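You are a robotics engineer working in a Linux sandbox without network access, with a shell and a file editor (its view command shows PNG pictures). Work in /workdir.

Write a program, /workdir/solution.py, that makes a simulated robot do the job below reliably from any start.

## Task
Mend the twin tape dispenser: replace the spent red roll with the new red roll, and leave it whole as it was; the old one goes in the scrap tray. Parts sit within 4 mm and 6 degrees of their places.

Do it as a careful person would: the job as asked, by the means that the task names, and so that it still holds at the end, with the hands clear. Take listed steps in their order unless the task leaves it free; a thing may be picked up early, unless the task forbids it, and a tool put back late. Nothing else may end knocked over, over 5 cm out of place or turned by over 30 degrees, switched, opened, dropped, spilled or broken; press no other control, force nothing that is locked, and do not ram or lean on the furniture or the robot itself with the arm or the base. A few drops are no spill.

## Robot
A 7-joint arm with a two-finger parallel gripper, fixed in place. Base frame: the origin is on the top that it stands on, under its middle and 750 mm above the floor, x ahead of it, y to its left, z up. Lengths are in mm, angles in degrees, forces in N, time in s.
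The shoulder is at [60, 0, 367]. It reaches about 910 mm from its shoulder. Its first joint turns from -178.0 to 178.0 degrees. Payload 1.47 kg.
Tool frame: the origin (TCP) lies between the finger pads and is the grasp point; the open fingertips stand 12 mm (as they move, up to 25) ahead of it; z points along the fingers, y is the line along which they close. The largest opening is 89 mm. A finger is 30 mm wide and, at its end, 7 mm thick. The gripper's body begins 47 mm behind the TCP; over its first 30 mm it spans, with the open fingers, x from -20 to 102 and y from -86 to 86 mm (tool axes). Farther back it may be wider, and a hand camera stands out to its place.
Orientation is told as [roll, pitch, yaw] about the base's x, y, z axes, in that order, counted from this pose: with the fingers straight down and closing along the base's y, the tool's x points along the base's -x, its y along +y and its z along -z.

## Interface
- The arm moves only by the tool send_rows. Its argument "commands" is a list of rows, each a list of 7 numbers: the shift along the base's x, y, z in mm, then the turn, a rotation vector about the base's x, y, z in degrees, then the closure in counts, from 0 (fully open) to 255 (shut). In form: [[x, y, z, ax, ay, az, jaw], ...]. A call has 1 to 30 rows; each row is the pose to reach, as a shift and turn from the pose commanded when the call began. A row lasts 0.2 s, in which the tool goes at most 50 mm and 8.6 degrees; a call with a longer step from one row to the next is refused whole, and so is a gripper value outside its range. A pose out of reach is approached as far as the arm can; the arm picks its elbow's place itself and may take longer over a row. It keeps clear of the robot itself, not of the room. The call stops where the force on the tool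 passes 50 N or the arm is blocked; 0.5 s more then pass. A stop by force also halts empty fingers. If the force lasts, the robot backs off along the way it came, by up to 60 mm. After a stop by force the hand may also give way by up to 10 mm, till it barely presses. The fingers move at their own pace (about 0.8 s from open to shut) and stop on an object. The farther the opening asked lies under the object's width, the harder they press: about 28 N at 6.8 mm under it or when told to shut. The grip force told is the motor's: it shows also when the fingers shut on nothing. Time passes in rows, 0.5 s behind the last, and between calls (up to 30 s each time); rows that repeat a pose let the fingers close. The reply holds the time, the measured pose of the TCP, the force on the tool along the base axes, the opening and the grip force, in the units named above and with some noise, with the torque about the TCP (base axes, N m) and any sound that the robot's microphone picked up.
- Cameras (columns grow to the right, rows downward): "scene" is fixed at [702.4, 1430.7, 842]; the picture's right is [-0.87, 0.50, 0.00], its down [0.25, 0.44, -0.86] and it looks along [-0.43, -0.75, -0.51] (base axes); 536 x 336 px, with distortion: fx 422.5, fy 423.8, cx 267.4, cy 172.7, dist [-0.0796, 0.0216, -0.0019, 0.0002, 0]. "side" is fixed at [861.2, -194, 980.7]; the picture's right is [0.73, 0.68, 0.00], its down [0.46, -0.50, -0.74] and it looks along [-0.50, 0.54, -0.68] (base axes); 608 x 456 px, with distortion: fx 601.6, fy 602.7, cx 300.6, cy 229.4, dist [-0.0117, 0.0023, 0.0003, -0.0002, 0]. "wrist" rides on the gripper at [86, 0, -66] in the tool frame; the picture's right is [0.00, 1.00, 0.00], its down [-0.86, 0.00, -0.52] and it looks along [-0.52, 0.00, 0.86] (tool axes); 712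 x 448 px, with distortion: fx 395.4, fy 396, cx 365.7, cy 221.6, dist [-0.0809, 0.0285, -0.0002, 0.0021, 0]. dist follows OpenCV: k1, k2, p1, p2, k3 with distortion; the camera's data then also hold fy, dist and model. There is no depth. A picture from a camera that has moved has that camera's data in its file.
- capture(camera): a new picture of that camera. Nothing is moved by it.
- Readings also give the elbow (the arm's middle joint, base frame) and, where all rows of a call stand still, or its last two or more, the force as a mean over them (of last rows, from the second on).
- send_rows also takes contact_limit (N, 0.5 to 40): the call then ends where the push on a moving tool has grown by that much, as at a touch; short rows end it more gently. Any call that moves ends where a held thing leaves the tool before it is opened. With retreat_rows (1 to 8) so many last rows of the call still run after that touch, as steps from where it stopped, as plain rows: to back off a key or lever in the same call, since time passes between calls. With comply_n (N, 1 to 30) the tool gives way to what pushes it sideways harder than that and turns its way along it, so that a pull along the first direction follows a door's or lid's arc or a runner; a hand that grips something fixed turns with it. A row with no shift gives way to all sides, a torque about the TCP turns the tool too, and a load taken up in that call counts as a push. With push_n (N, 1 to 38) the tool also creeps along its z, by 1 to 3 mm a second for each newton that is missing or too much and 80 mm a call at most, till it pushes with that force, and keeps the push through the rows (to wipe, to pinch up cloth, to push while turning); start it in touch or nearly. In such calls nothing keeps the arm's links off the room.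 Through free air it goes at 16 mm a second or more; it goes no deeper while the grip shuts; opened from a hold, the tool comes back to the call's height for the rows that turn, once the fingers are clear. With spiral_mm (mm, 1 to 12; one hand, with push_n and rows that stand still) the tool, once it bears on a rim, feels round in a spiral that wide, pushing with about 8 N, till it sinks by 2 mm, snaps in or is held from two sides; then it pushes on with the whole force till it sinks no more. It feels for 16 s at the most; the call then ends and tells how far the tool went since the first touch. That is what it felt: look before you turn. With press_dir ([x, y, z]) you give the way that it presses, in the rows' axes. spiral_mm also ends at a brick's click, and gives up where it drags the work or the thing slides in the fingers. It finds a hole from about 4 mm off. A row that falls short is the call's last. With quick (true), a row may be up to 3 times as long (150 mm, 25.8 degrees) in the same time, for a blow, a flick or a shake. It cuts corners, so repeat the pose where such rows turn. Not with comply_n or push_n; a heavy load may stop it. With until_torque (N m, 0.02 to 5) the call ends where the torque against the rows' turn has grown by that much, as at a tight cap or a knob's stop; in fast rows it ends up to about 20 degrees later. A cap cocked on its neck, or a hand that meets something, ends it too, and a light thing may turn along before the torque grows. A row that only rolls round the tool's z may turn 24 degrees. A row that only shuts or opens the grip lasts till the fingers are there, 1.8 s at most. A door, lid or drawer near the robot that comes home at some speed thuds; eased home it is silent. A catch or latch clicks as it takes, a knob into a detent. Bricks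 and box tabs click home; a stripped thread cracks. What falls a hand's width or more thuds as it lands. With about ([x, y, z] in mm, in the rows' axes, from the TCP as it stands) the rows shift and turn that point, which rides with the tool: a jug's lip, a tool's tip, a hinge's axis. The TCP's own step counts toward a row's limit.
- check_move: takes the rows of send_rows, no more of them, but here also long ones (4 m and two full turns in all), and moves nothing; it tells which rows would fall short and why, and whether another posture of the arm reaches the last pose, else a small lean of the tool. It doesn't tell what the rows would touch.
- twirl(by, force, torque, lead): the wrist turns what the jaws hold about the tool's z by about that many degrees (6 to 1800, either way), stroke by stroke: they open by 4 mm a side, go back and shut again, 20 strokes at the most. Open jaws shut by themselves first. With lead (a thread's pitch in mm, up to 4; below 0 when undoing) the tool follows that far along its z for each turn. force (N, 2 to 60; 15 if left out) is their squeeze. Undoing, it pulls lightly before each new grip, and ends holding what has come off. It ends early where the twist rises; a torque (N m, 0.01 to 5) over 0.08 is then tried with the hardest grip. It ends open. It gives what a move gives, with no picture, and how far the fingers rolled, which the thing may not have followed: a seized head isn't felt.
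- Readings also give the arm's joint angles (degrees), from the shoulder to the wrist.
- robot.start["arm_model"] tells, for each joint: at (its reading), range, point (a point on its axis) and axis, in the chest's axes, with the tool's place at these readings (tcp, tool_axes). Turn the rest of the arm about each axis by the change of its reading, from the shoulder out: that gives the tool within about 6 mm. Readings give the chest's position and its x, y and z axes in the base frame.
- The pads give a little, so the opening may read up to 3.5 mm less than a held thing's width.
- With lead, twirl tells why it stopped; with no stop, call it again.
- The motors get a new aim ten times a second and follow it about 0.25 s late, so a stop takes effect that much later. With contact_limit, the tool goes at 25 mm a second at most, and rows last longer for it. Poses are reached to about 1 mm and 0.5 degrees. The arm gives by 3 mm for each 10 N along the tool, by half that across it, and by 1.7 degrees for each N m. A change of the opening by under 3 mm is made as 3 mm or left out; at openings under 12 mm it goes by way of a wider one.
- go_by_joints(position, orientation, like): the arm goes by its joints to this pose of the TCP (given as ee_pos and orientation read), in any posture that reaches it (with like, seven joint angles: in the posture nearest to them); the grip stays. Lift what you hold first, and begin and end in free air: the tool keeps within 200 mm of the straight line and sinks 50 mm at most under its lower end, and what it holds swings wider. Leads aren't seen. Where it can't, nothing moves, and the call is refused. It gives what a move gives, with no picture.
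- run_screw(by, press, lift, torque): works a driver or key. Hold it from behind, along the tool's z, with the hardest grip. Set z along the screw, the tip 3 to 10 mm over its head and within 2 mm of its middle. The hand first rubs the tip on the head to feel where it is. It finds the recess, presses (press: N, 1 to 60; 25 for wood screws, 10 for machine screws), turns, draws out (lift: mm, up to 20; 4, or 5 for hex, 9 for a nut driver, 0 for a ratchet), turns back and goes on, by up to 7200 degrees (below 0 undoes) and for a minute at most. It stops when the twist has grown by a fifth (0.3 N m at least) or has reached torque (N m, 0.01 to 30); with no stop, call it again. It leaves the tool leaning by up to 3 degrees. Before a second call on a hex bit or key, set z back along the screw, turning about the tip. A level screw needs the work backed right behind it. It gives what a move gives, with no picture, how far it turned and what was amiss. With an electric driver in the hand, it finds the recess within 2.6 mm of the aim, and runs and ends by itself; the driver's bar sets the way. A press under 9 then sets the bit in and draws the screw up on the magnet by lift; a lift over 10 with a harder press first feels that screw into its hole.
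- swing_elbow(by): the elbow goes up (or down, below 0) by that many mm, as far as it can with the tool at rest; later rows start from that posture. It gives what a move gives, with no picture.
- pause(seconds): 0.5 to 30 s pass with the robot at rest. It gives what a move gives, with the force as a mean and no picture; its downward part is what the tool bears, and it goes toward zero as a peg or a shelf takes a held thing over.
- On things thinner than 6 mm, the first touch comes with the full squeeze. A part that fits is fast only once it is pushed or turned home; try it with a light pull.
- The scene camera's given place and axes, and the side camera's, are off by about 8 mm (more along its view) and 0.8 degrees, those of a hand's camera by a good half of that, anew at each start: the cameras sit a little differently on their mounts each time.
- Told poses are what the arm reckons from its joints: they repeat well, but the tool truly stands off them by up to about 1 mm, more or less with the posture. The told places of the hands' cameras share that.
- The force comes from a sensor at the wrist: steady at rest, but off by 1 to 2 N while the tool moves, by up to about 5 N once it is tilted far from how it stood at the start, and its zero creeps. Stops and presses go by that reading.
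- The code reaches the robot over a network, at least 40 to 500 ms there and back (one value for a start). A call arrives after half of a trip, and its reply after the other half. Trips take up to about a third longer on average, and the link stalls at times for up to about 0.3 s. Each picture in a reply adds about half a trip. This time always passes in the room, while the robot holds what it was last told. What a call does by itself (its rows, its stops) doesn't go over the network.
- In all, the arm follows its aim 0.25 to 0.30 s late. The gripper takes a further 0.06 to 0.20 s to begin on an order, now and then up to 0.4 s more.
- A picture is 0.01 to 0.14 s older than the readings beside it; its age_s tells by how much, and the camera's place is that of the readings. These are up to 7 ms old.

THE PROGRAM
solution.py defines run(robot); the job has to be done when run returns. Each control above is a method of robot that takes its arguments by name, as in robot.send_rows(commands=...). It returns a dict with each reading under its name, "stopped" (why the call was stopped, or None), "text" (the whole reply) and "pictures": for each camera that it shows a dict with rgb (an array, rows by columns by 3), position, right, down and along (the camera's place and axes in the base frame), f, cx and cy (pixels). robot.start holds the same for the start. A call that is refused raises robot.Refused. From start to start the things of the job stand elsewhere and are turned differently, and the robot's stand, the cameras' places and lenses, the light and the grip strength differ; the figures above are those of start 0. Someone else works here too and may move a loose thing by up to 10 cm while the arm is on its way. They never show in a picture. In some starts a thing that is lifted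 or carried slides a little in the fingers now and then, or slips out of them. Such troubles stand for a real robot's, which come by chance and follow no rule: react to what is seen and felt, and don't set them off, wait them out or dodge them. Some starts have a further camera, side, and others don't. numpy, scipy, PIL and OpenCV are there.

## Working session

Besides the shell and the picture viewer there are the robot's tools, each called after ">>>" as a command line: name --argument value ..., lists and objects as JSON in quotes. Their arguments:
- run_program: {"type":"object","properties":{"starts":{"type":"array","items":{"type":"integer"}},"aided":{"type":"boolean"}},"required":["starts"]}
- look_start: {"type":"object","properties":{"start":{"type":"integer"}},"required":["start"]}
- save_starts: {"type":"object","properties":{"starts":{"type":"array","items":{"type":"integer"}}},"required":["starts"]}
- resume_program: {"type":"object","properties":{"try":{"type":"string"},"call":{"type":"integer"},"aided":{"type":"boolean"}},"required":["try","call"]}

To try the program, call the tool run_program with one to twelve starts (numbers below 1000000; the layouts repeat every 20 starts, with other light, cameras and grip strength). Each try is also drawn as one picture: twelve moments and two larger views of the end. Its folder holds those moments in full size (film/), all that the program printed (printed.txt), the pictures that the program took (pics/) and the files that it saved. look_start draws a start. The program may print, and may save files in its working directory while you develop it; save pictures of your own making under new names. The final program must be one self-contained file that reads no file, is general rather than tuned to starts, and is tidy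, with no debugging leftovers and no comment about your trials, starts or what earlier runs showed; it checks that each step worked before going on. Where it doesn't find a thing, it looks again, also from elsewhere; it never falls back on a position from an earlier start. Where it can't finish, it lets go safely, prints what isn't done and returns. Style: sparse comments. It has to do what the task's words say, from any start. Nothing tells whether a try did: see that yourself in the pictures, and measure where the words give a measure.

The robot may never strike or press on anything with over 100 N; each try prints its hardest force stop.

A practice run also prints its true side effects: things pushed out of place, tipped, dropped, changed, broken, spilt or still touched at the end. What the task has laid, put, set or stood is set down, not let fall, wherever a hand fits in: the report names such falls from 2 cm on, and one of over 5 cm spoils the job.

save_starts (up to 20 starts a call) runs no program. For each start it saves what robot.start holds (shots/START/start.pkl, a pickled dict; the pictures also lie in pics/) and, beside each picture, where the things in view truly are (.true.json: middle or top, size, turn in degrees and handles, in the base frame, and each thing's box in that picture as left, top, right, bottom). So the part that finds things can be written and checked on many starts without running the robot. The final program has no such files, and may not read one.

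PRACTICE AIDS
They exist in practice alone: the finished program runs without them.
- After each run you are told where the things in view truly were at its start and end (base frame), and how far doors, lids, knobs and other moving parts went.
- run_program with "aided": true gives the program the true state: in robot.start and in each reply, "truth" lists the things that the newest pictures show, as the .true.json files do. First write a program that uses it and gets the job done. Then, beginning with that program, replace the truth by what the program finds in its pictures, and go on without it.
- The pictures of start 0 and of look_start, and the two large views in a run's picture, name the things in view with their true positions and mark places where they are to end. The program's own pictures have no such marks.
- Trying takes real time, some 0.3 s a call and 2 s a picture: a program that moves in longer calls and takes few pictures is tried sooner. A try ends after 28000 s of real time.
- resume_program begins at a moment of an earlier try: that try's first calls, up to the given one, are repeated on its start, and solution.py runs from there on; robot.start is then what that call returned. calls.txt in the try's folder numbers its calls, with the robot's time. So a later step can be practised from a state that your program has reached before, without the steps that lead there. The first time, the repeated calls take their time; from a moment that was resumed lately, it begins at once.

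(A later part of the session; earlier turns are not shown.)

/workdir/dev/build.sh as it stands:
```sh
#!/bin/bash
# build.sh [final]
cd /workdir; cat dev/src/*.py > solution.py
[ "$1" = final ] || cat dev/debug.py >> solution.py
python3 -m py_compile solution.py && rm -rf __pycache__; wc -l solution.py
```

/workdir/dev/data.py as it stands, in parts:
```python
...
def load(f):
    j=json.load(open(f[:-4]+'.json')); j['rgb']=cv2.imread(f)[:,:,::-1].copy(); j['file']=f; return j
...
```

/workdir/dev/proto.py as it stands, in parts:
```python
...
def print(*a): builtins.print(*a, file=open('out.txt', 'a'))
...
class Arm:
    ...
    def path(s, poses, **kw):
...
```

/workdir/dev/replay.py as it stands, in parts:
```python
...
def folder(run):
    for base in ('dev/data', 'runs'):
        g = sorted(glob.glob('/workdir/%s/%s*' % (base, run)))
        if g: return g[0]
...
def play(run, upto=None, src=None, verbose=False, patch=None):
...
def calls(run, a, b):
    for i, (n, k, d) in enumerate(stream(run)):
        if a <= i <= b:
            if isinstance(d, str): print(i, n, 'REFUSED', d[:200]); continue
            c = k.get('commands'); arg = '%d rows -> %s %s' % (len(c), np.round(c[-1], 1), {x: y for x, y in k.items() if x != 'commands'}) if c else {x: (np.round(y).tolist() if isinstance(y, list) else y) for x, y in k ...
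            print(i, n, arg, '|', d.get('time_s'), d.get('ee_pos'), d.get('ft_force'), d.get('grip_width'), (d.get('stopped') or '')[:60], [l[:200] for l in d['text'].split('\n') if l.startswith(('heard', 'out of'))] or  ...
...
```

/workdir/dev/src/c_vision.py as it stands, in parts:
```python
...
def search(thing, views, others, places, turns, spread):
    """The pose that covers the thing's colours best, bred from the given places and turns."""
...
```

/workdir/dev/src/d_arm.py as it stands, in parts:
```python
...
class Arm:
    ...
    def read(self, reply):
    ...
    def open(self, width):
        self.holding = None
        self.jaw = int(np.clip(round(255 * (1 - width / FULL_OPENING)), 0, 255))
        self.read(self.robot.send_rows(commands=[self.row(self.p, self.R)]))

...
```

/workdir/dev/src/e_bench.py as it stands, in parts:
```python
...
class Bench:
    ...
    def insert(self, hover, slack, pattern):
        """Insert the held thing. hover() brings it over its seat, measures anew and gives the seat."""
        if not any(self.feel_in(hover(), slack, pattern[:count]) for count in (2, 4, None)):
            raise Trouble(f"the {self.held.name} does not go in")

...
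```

View /workdir/runs/059_start411/film.png

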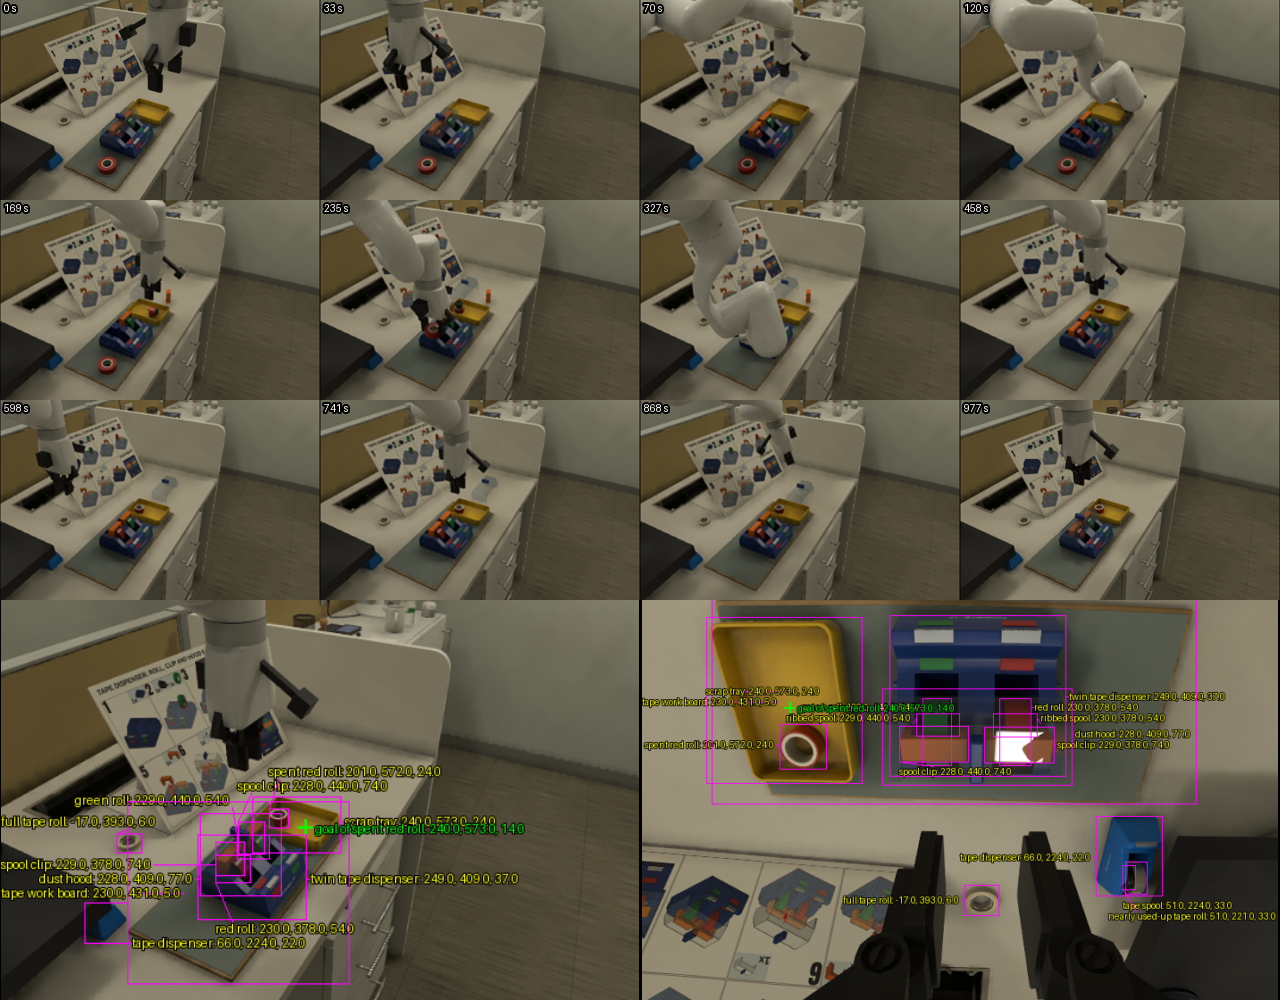

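```bash
cd /workdir && ls runs/059_start411 runs/059_start411/pics | head -150; sed -n 255,330p runs/059_start411/calls.txt | cut -c1-200
```

```text
runs/059_start411:
calls.txt
film
film.png
pics
printed.txt
solution.py

runs/059_start411/pics:
000_scene.json
000_scene.png
000_side.json
000_side.png
000_wrist.json
000_wrist.png
002_scene.json
002_scene.png
003_wrist.json
003_wrist.png
004_side.json
004_side.png
008_wrist.json
008_wrist.png
012_wrist.json
012_wrist.png
014_wrist.json
014_wrist.png
017_wrist.json
017_wrist.png
019_wrist.json
019_wrist.png
022_wrist.json
022_wrist.png
024_wrist.json
024_wrist.png
027_wrist.json
027_wrist.png
029_wrist.json
029_wrist.png
032_wrist.json
032_wrist.png
034_wrist.json
034_wrist.png
039_wrist.json
039_wrist.png
055_wrist.json
055_wrist.png
064_wrist.json
064_wrist.png
069_wrist.json
069_wrist.png
083_wrist.json
083_wrist.png
093_wrist.json
093_wrist.png
099_wrist.json
099_wrist.png
109_wrist.json
109_wrist.png
117_wrist.json
117_wrist.png
120_wrist.json
120_wrist.png
124_wrist.json
124_wrist.png
134_wrist.json
134_wrist.png
145_wrist.json
145_wrist.png
148_wrist.json
148_wrist.png
152_wrist.json
152_wrist.png
160_wrist.json
160_wrist.png
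167_wrist.json
167_wrist.png
169_wrist.json
169_wrist.png
171_wrist.json
171_wrist.png
174_wrist.json
174_wrist.png
178_wrist.json
178_wrist.png
186_wrist.json
186_wrist.png
193_wrist.json
193_wrist.png
195_wrist.json
195_wrist.png
212_wrist.json
212_wrist.png
215_wrist.json
215_wrist.png
221_wrist.json
221_wrist.png
231_wrist.json
231_wrist.png
238_wrist.json
238_wrist.png
240_wrist.json
240_wrist.png
244_wrist.json
244_wrist.png
253_wrist.json
253_wrist.png
259_wrist.json
259_wrist.png
262_wrist.json
262_wrist.png
264_wrist.json
264_wrist.png
270_wrist.json
270_wrist.png
281_wrist.json
281_wrist.png
293_wrist.json
293_wrist.png
295_wrist.json
295_wrist.png
297_wrist.json
297_wrist.png
299_wrist.json
299_wrist.png
302_wrist.json
302_wrist.png
304_wrist.json
304_wrist.png
307_wrist.json
307_wrist.png
309_wrist.json
309_wrist.png
313_wrist.json
313_wrist.png
318_wrist.json
318_wrist.png
321_wrist.json
321_wrist.png
323_wrist.json
323_wrist.png
325_wrist.json
325_wrist.png
327_wrist.json
327_wrist.png
331_wrist.json
331_wrist.png
333_wrist.json
333_wrist.png
335_wrist.json
255 451.9 s capture
256 455.8 s go_by_joints
257 456.1 s capture
258 457.8 s go_by_joints
259 458.2 s capture
260 462.0 s go_by_joints
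261 462.4 s capture
262 466.3 s go_by_joints
263 468.4 s go_by_joints
264 468.8 s capture
265 470.4 s go_by_joints
266 470.7 s capture
267 471.5 s check_move
268 472.9 s send_rows
269 475.5 s go_by_joints
270 475.9 s capture
271 477.7 s send_rows
272 480.1 s go_by_joints
273 482.6 s go_by_joints
274 482.9 s capture
275 487.6 s go_by_joints
276 489.6 s go_by_joints
277 490.0 s capture
278 491.6 s go_by_joints
279 492.0 s capture
280 496.5 s go_by_joints
281 496.9 s capture
282 498.5 s go_by_joints
283 498.8 s capture
284 508.0 s go_by_joints
285 511.0 s go_by_joints
286 511.3 s capture
287 514.9 s go_by_joints
288 515.4 s capture
289 516.9 s go_by_joints
290 517.2 s capture
291 521.4 s go_by_joints
292 521.7 s capture
293 523.3 s go_by_joints
294 523.6 s capture
295 531.0 s go_by_joints
296 531.3 s capture
297 534.3 s go_by_joints
298 534.6 s capture
299 536.3 s go_by_joints
300 536.6 s capture
301 541.9 s go_by_joints
302 542.2 s capture
303 544.7 s go_by_joints
304 545.0 s capture
305 554.2 s go_by_joints
306 554.6 s capture
307 559.9 s go_by_joints
308 560.2 s capture
309 563.4 s go_by_joints
310 563.8 s capture
311 566.7 s go_by_joints
312 567.0 s capture
313 568.5 s go_by_joints
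314 568.9 s capture
315 573.5 s go_by_joints
316 573.9 s capture
317 576.2 s go_by_joints
318 576.6 s capture
319 580.8 s go_by_joints
320 581.1 s capture
321 582.9 s go_by_joints
322 583.3 s capture
323 591.1 s go_by_joints
324 591.5 s capture
325 594.0 s go_by_joints
326 594.4 s capture
327 597.9 s go_by_joints
328 598.3 s capture
329 599.8 s go_by_joints
330 600.4 s capture
049 (280-290,295 aided): 11/12; 281 FAIL new roll nudged to base (94,222) next to robot stand: no room
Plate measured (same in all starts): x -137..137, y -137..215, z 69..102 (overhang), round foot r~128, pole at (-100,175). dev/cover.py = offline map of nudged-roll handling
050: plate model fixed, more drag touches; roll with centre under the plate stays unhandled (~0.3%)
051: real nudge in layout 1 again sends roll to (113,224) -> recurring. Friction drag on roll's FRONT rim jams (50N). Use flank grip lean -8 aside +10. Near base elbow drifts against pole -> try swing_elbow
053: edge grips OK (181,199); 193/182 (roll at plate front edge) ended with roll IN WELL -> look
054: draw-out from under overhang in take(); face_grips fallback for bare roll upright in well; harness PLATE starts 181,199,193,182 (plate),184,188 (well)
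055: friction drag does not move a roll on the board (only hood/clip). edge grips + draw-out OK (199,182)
```

```bash
cd /workdir && dev/build.sh && cat dev/replay.py dev/show.py | head -90
```

```text
1664 solution.py
"""replay: R = play('027_start106', upto=None, src=None) -> globals dict of the program; stops at call `upto` or where calls diverge."""
import pickle, zlib, glob, os, sys, numpy as np, io, contextlib
from PIL import Image
class Stop(BaseException): pass
class Refused(Exception): pass
def folder(run):
    for base in ('dev/data', 'runs'):
        g = sorted(glob.glob('/workdir/%s/%s*' % (base, run)))
        if g: return g[0]
def stream(run):
    f = open(folder(run) + '/rec.pkl', 'rb'); S = []
    while True:
        try: S.append(pickle.load(f))
        except EOFError: return S
def pics(run):
    D = {}
    for p in sorted(glob.glob(folder(run) + '/pics/*.png')):
        D[zlib.crc32(np.ascontiguousarray(np.array(Image.open(p).convert('RGB'))).tobytes())] = p
    return D
class Robot:
    Refused = Refused
    def __init__(s, run, upto=None, strict=True):
        s.S, s.D, s.i, s.upto, s.strict = stream(run), pics(run), 0, upto, strict
        s.start = s.fill(s.S[0][2])
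    def fill(s, d):
        d = dict(d); d['pictures'] = {c: {**p, 'rgb': np.array(Image.open(s.D[p['crc']]).convert('RGB')), 'file': s.D[p['crc']]} for c, p in d['pictures'].items()}
        return d
    def __getattr__(s, name):
        def call(**kw):
            s.i += 1
            if s.i >= len(s.S) or s.upto is not None and s.i > s.upto: raise Stop('end %d' % s.i)
            n, k, d = s.S[s.i]
            if n != name: raise Stop('diverged at %d: %s vs recorded %s' % (s.i, name, n))
            if isinstance(d, str): raise Refused(d)
            return s.fill(d)
        return call
def play(run, upto=None, src=None, verbose=False, patch=None):
    G = {'REPLAY': True, 'VERBOSE': verbose, '__name__': 'sol', 'REPLAY_DIR': folder(run)}
    src = src or folder(run) + '/solution.py'
    exec(compile(open(src).read(), src, 'exec'), G)
    if patch: patch(G)
    try:
        with contextlib.redirect_stdout(sys.stdout if verbose else io.StringIO()): G['run'](Robot(run, upto))
    except Stop as e:
        G['STOP'] = e; print('stop:', e)
        tb = e.__traceback__; G['FRAMES'] = F = {}
        while tb: F[tb.tb_frame.f_code.co_name] = tb.tb_frame.f_locals; tb = tb.tb_next
    return G
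def calls(run, a, b):
    for i, (n, k, d) in enumerate(stream(run)):
        if a <= i <= b:
            if isinstance(d, str): print(i, n, 'REFUSED', d[:200]); continue
            c = k.get('commands'); arg = '%d rows -> %s %s' % (len(c), np.round(c[-1], 1), {x: y for x, y in k.items() if x != 'commands'}) if c else {x: (np.round(y).tolist() if isinstance(y, list) else y) for x, y in k.items()}
            print(i, n, arg, '|', d.get('time_s'), d.get('ee_pos'), d.get('ft_force'), d.get('grip_width'), (d.get('stopped') or '')[:60], [l[:200] for l in d['text'].split('\n') if l.startswith(('heard', 'out of'))] or '')
if __name__ == '__main__':
    np.set_printoptions(precision=1, suppress=True, linewidth=200)
    calls(sys.argv[1], int(sys.argv[2]), int(sys.argv[3]))
"""show.py run calls... : montage of captures with the model's contours drawn (state at that call)"""
import sys, cv2; sys.path.insert(0, '/workdir/dev')
from replay import *
def overlay(G, view, things, scale=1.0, gamma=0.8, rgb=None):
    img = np.clip(view.rgb, 0, 1.0) ** gamma * 255; img = cv2.resize(img.astype(np.uint8), None, fx=scale, fy=scale, interpolation=cv2.INTER_CUBIC)
    for t in things:
        if t.p is None: continue
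        try: px = view.contour(t, [o for o in things if o is not t and o.p is not None])[1]
        except Exception as e: continue
        for u, v in (px + 0.5) * scale - 0.5: cv2.circle(img, (int(round(u)), int(round(v))), 0 if scale < 1.5 else 1, (0, 255, 255), -1)
    return img
def collect(run, wanted, src=None):
    out = {}
    def patch(G):
        look = G['Bench'].look
        def f(s):
            v = look(s)
            if s.robot.n in wanted: out[s.robot.n] = (v, [t.moved(t.p) for t in s.others()])
            return v
        G['Bench'].look = f
    G = play(run, max(wanted) , src, patch=patch)
    return G, out
def sheet(imgs, cols, path='/tmp/m.png'):
    h, w = max(i.shape[0] for i in imgs), max(i.shape[1] for i in imgs); rows = -(-len(imgs) // cols)
    M = np.zeros((rows * h, cols * w, 3), np.uint8)
    for k, i in enumerate(imgs): M[k // cols * h:k // cols * h + i.shape[0], k % cols * w:k % cols * w + i.shape[1]] = i
    Image.fromarray(M).save(path)
if __name__ == '__main__':
    run, cols, scale = sys.argv[1], int(sys.argv[2]), float(sys.argv[3]); wanted = [int(a) for a in sys.argv[4:]]
    G, out = collect(run, wanted); imgs = []
    for n in wanted:
        if n in out:
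            i = overlay(G, *out[n], scale); cv2.putText(i, str(n), (5, 20), 0, 0.6, (255, 0, 255), 2); imgs.append(i)
```

>>> run_program --starts '[411]' --aided true

```text
start 411: the program ran to its end; ended at 516 s after 293 calls; force stops 0; side effects: none; picture: runs/060_start411/film.png
truly, at the start (base frame, mm): ribbed spool middle [230.0, 379.0, 54.0], turned 66.0 degrees; green roll middle [230.0, 441.0, 54.0], turned 63.0 degrees; spool clip middle [230.0, 441.0, 74.0], turned 90.0 degrees; red roll middle [260.0, 284.0, 20.0], turned 103.0 degrees; spool clip middle [230.0, 379.0, 74.0], turned 90.0 degrees; dust hood middle [229.0, 410.0, 77.0], turned 90.0 degrees; spent red roll middle [230.0, 379.0, 54.0], turned 66.0 degrees; scrap tray top [240.0, 572.0, 14.0], turned 90.0 degrees; twin tape dispenser middle [250.0, 410.0, 37.0], turned 90.0 degrees; tape work board middle [230.0, 430.0, 5.0], turned 90.0 degrees; scrap tray middle [240.0, 572.0, 24.0], turned 90.0 degrees
truly, at the end (base frame, mm): ribbed spool middle [229.0, 441.0, 54.0], turned 177.0 degrees; ribbed spool middle [230.0, 379.0, 54.0], turned 1.0 degrees; green roll middle [229.0, 441.0, 54.0], turned 177.0 degrees; spool clip middle [229.0, 441.0, 74.0], turned 91.0 degrees; red roll middle [230.0, 379.0, 54.0], turned -179.0 degrees; spool clip middle [230.0, 379.0, 74.0], turned 91.0 degrees; dust hood middle [228.0, 410.0, 77.0], turned 91.0 degrees; spent red roll middle [202.0, 572.0, 24.0], turned 161.0 degrees; scrap tray top [240.0, 573.0, 14.0], turned 90.0 degrees; twin tape dispenser middle [249.0, 410.0, 37.0], turned 91.0 degrees; tape work board middle [230.0, 431.0, 5.0], turned 90.0 degrees; scrap tray middle [240.0, 573.0,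 24.0], turned 90.0 degrees; tape spool middle [51.0, 224.0, 33.0], turned 118.0 degrees; nearly used-up tape roll middle [51.0, 221.0, 33.0], turned 106.0 degrees; tape dispenser middle [66.0, 224.0, 22.0], turned 91.0 degrees; full tape roll middle [-17.0, 393.0, 6.0], turned 90.0 degrees
truly, parts that move: top pedestal drawer slides from 0 (shut) to 405 (open) mm: 0 at the start, 0 to 0 on the way, 0 at the end; cable hatch flap turns from 0 (shut) to 100 (open) degrees: 37 at the start, 37 to 37 on the way, 37 at the end
The new red roll is in, clip and hood are back on, and the spent roll is in the tray.
```

```bash
cd /workdir && cp -r runs/059_start411 dev/data/ 2>/dev/null; head -20 dev/mont.py; python3 - <<'E'
import json,glob,numpy as np
np.set_printoptions(precision=2,suppress=True)
fs=sorted(glob.glob('runs/059_start411/pics/*wrist.json'))
caps=[l.split() for l in open('runs/059_start411/calls.txt') if 'capture' in l]
print(len(fs),len(caps))
caps=caps[-(len(fs)-2):]
for f,c in zip(fs[2:],caps):
    if int(c[0])>=255:
        d=json.load(open(f)); print(f[-14:],c[0],c[1],np.round(d['position']),np.array(d['along']))
E
```

```text
import sys,cv2,numpy as np
# usage: mont.py out cols scale [rot] files...
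out,cols,sc=sys.argv[1],int(sys.argv[2]),float(sys.argv[3])
fs=sys.argv[4:]
rot=False;g=1.0
while fs[0] in('rot',) or fs[0].startswith('g='):
    if fs[0]=='rot': rot=True
    else: g=float(fs[0][2:])
    fs=fs[1:]
ims=[]
for f in fs:
    im=cv2.imread(f)
    if rot: im=im[::-1,::-1]
    if g!=1: im=(255*(im/255.)**g).astype(np.uint8)
    im=cv2.resize(im,None,fx=sc,fy=sc,interpolation=cv2.INTER_CUBIC if sc>1 else cv2.INTER_AREA)
    cv2.putText(im,'/'.join(f.split('/')[-3:]).replace('/pics','').replace('_wrist.png',''),(4,14),0,0.45,(0,255,255),1)
    ims.append(im)
h=max(i.shape[0] for i in ims);w=max(i.shape[1] for i in ims)
ims=[cv2.copyMakeBorder(i,0,h-i.shape[0],0,w-i.shape[1],0) for i in ims]
while len(ims)%cols: ims.append(np.zeros_like(ims[0]))
139 140
297_wrist.json 255 451.9 [235. 673. 215.] [ 0.01 -0.52 -0.85]
299_wrist.json 257 456.1 [301. 608. 215.] [-0.52 -0.01 -0.85]
302_wrist.json 259 458.2 [303. 538. 215.] [-0.52 -0.01 -0.85]
304_wrist.json 261 462.4 [334. 410. 235.] [-0.52 -0.01 -0.85]
307_wrist.json 264 468.8 [186. 607. 242.] [-0.01  0.52 -0.86]
309_wrist.json 266 470.7 [116. 606. 242.] [-0.01  0.52 -0.86]
313_wrist.json 270 475.9 [235. 707. 184.] [-0.52 -0.   -0.85]
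318_wrist.json 274 482.9 [334. 410. 235.] [-0.52 -0.01 -0.85]
321_wrist.json 277 490.0 [186. 607. 242.] [-0.01  0.52 -0.85]
323_wrist.json 279 492.0 [116. 606. 242.] [-0.01  0.52 -0.86]
325_wrist.json 281 496.9 [186. 607. 243.] [-0.01  0.52 -0.86]
327_wrist.json 283 498.8 [116. 606. 242.] [-0.01  0.52 -0.86]
331_wrist.json 286 511.3 [315. 319. 355.] [-0.52 -0.01 -0.85]
333_wrist.json 288 515.4 [206. 445. 243.] [ 0.01 -0.52 -0.85]
335_wrist.json 290 517.2 [277. 447. 243.] [ 0.01 -0.52 -0.85]
337_wrist.json 292 521.7 [343. 382. 243.] [-0.52 -0.01 -0.85]
339_wrist.json 294 523.6 [344. 312. 242.] [-0.52 -0.01 -0.85]
341_wrist.json 296 531.3 [198. 455. 346.] [ 0.   -0.52 -0.85]
343_wrist.json 298 534.6 [153. 509. 242.] [ 0.   -0.52 -0.86]
346_wrist.json 300 536.6 [223. 510. 242.] [ 0.01 -0.52 -0.85]
348_wrist.json 302 542.2 [289. 446. 243.] [-0.52 -0.01 -0.85]
350_wrist.json 304 545.0 [290. 376. 242.] [-0.52 -0.01 -0.85]
352_wrist.json 306 554.6 [321. 541. 355.] [-0.52 -0.01 -0.85]
354_wrist.json 308 560.2 [232. 720. 330.] [ 0.   -0.02 -1.  ]
356_wrist.json 310 563.8 [182. 511. 326.] [ 0.45 -0.25 -0.86]
359_wrist.json 312 567.0 [152. 510. 243.] [ 0.01 -0.52 -0.86]
361_wrist.json 314 568.9 [221. 511. 243.] [ 0.01 -0.52 -0.86]
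363_wrist.json 316 573.9 [ 70. 437. 272.] [ 0.01 -0.52 -0.86]
365_wrist.json 318 576.6 [139. 438. 272.] [ 0.01 -0.52 -0.86]
367_wrist.json 320 581.1 [205. 372. 272.] [-0.52 -0.01 -0.86]
369_wrist.json 322 583.3 [206. 302. 272.] [-0.52 -0.01 -0.86]
371_wrist.json 324 591.5 [161. 421. 345.] [-0.25 -0.45 -0.86]
373_wrist.json 326 594.4 [334. 410. 235.] [-0.52 -0.01 -0.85]
376_wrist.json 328 598.3 [ 69. 437. 272.] [ 0.01 -0.52 -0.86]
378_wrist.json 330 600.4 [139. 438. 272.] [ 0.01 -0.52 -0.86]
380_wrist.json 332 605.4 [206. 374. 272.] [-0.52 -0.01 -0.86]
382_wrist.json 334 607.4 [207. 303. 272.] [-0.52 -0.01 -0.86]
384_wrist.json 336 614.5 [316. 320. 356.] [-0.52 -0.01 -0.86]
386_wrist.json 338 618.3 [198. 454. 345.] [ 0.01 -0.52 -0.85]
388_wrist.json 340 620.9 [152. 509. 243.] [ 0.01 -0.52 -0.85]
390_wrist.json 342 622.8 [223. 510. 243.] [ 0.01 -0.52 -0.85]
393_wrist.json 344 629.7 [289. 446. 242.] [-0.52 -0.01 -0.85]
395_wrist.json 346 631.7 [291. 375. 242.] [-0.52 -0.01 -0.85]
397_wrist.json 348 644.2 [322. 540. 356.] [-0.52 -0.01 -0.85]
399_wrist.json 350 649.1 [233. 720. 329.] [-0.   -0.02 -1.  ]
401_wrist.json 352 652.5 [183. 510. 325.] [ 0.45 -0.25 -0.86]
403_wrist.json 354 655.8 [152. 509. 243.] [ 0.01 -0.52 -0.86]
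405_wrist.json 356 658.4 [220. 510. 243.] [ 0.01 -0.52 -0.86]
408_wrist.json 358 664.9 [287. 446. 243.] [-0.52 -0.01 -0.86]
410_wrist.json 360 666.8 [288. 375. 242.] [-0.52 -0.01 -0.86]
412_wrist.json 362 678.2 [161. 421. 345.] [-0.25 -0.45 -0.86]
414_wrist.json 364 680.7 [150. 486. 243.] [ 0.01 -0.52 -0.86]
416_wrist.json 366 683.3 [219. 486. 243.] [ 0.01 -0.52 -0.86]
418_wrist.json 368 689.5 [287. 422. 243.] [-0.52 -0.01 -0.86]
420_wrist.json 370 691.7 [287. 351. 243.] [-0.52 -0.01 -0.86]
423_wrist.json 372 700.0 [334. 410. 235.] [-0.52 -0.01 -0.86]
425_wrist.json 374 703.3 [150. 485. 242.] [ 0.01 -0.52 -0.86]
427_wrist.json 376 705.1 [220. 486. 243.] [ 0.01 -0.52 -0.86]
429_wrist.json 378 710.5 [286. 422. 243.] [-0.52 -0.01 -0.86]
431_wrist.json 380 712.4 [288. 352. 243.] [-0.52 -0.01 -0.86]
433_wrist.json 382 720.6 [316. 319. 356.] [-0.52 -0.01 -0.86]
435_wrist.json 384 724.4 [199. 453. 346.] [ 0.01 -0.51 -0.86]
437_wrist.json 386 726.6 [152. 486. 243.] [ 0.01 -0.52 -0.86]
439_wrist.json 388 728.5 [223. 488. 243.] [ 0.01 -0.52 -0.86]
441_wrist.json 390 733.2 [188. 571. 243.] [ 0.01 -0.52 -0.86]
443_wrist.json 392 735.8 [258. 573. 243.] [ 0.01 -0.52 -0.86]
446_wrist.json 394 741.2 [325. 508. 243.] [-0.52 -0.01 -0.85]
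448_wrist.json 396 743.2 [326. 438. 243.] [-0.52 -0.01 -0.86]
450_wrist.json 398 755.3 [322. 539. 355.] [-0.52 -0.01 -0.86]
452_wrist.json 400 760.9 [234. 720. 330.] [-0.   -0.02 -1.  ]
454_wrist.json 402 768.4 [144. 621. 203.] [ 0.52  0.55 -0.65]
456_wrist.json 404 770.4 [ 94. 670. 203.] [ 0.52  0.55 -0.65]
467_wrist.json 414 798.0 [334. 409. 236.] [-0.52 -0.01 -0.85]
470_wrist.json 417 807.7 [144. 621. 203.] [ 0.52  0.54 -0.66]
472_wrist.json 419 809.8 [ 93. 670. 203.] [ 0.52  0.54 -0.66]
477_wrist.json 424 824.3 [261. 604. 203.] [-0.02  0.75 -0.66]
480_wrist.json 426 826.3 [191. 602. 204.] [-0.02  0.75 -0.66]
491_wrist.json 437 856.3 [334. 410. 236.] [-0.52 -0.01 -0.86]
494_wrist.json 440 866.3 [144. 598. 202.] [ 0.52  0.55 -0.65]
497_wrist.json 442 868.2 [ 94. 646. 202.] [ 0.52  0.55 -0.65]
502_wrist.json 447 883.3 [262. 580. 203.] [-0.02  0.76 -0.65]
504_wrist.json 449 885.2 [192. 579. 203.] [-0.02  0.76 -0.66]
516_wrist.json 460 915.7 [334. 409. 235.] [-0.52 -0.01 -0.86]
519_wrist.json 463 922.9 [260. 608. 243.] [-0.01  0.52 -0.86]
521_wrist.json 465 925.2 [191. 607. 243.] [-0.01  0.52 -0.86]
525_wrist.json 469 930.7 [310. 700. 184.] [-0.52 -0.02 -0.85]
532_wrist.json 476 944.0 [313. 410. 254.] [-0.52 -0.01 -0.85]
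```

```bash
cd /workdir/runs/059_start411/pics && python3 /workdir/dev/mont.py /tmp/m.png 3 0.62 g=0.8 313_wrist.png 321_wrist.png 323_wrist.png 331_wrist.png 341_wrist.png 352_wrist.png 354_wrist.png 356_wrist.png 399_wrist.png 452_wrist.png 454_wrist.png 477_wrist.png
```

```text
(no output)
```

View /tmp/m.png

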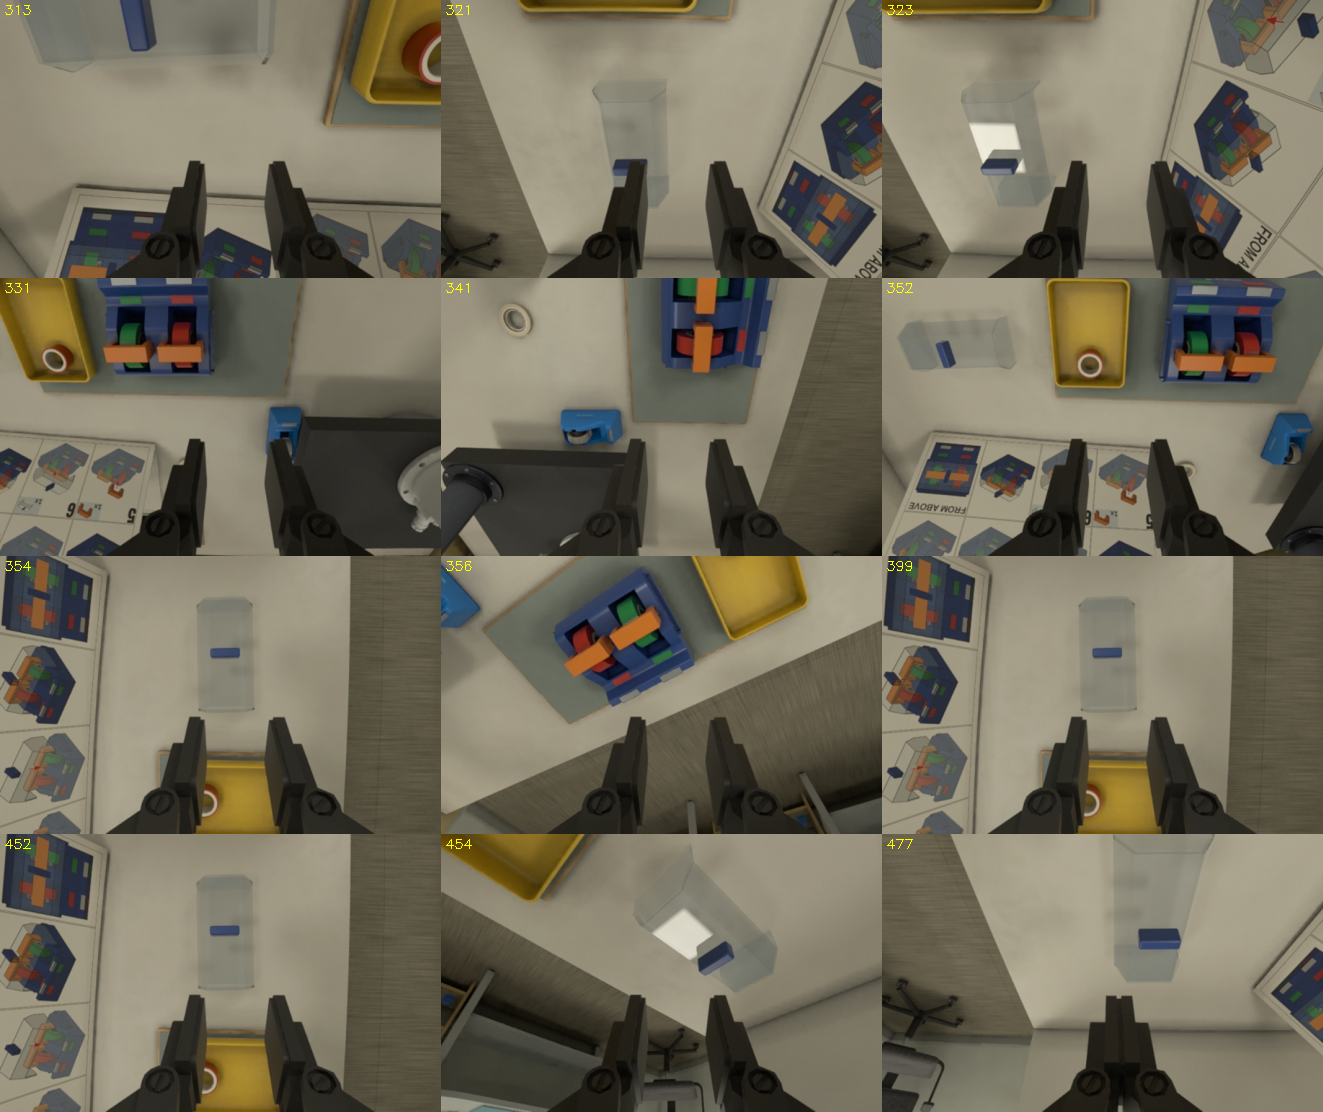

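```bash
cd /workdir && cp -r runs/060_start411 dev/data/; cp -r runs/058_start312 dev/data/; grep -n "REFIT_HOOD" runs/060_start411/out.txt; cat runs/059_start411/pics/354_wrist.json; ls dev/data | tr '\n' ' '; grep -l "hood has moved\|hood is not to be seen" dev/data/*/out.txt runs/*/out.txt; for d in $(grep -l "hood has moved\|hood is not to be seen" runs/*/out.txt); do ls $(dirname $d)/pics 2>/dev/null | wc -l; done
cat > /tmp/st.py <<'E'
import sys; sys.path.insert(0,'/workdir/dev')
from replay import *
import re
n=int(re.search(r'REFIT_HOOD (\d+)',open(folder('060_start411')+'/out.txt').read()).group(1))
G=play('060_start411',n)
J=G['JOB']
pickle.dump(dict(mount=J.mount,white=J.white,things={t.name:(t.p,t.R) for t in J.things},frame=(J.frame.p,J.frame.R)),open('/workdir/dev/data/state411.pkl','wb'))
print(J.mount,J.hood.p)
E
time python3 /tmp/st.py
```

```text
90:REFIT_HOOD 259 453.1
{"position": [232.3, 719.5, 329.7], "right": [0.9998, 0.0183, 0.0019], "down": [0.0182, -0.9997, 0.0199], "along": [0.0023, -0.0198, -0.9998], "f": 395.4, "cx": 365.7, "cy": 221.6, "fy": 396.0, "dist": [-0.0809, 0.0285, -0.0002, 0.0021, 0], "model": "radial", "age_s": 0.02}024_start0 024_start103 024_start108 024_start113 024_start115 024_start16 037_start141 037_start142 037_start144 037_start145 037_start147 037_start149 037_start150 037_start151 037_start152 037_start154 039_start156 039_start159 039_start163 040_start165 040_start167 040_start168 040_start169 042_start174 043_start208 043_start215 045_start228 047_start242 048_start250 048_start253 048_start264 053_start182 053_start193 058_start312 059_start411 060_start411 spots dev/data/042_start174/out.txt
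dev/data/048_start253/out.txt
dev/data/048_start264/out.txt
dev/data/058_start312/out.txt
runs/042_start174/out.txt
runs/048_start253/out.txt
runs/048_start264/out.txt
runs/058_start312/out.txt
0
0
0
170
stop: end 260
[-5.1  3.3 -2.3 -0.1 -0.1 -0.3] [149.8 708.1  61.7]
real	0m30.101s
user	0m30.080s
sys	0m0.208s
```

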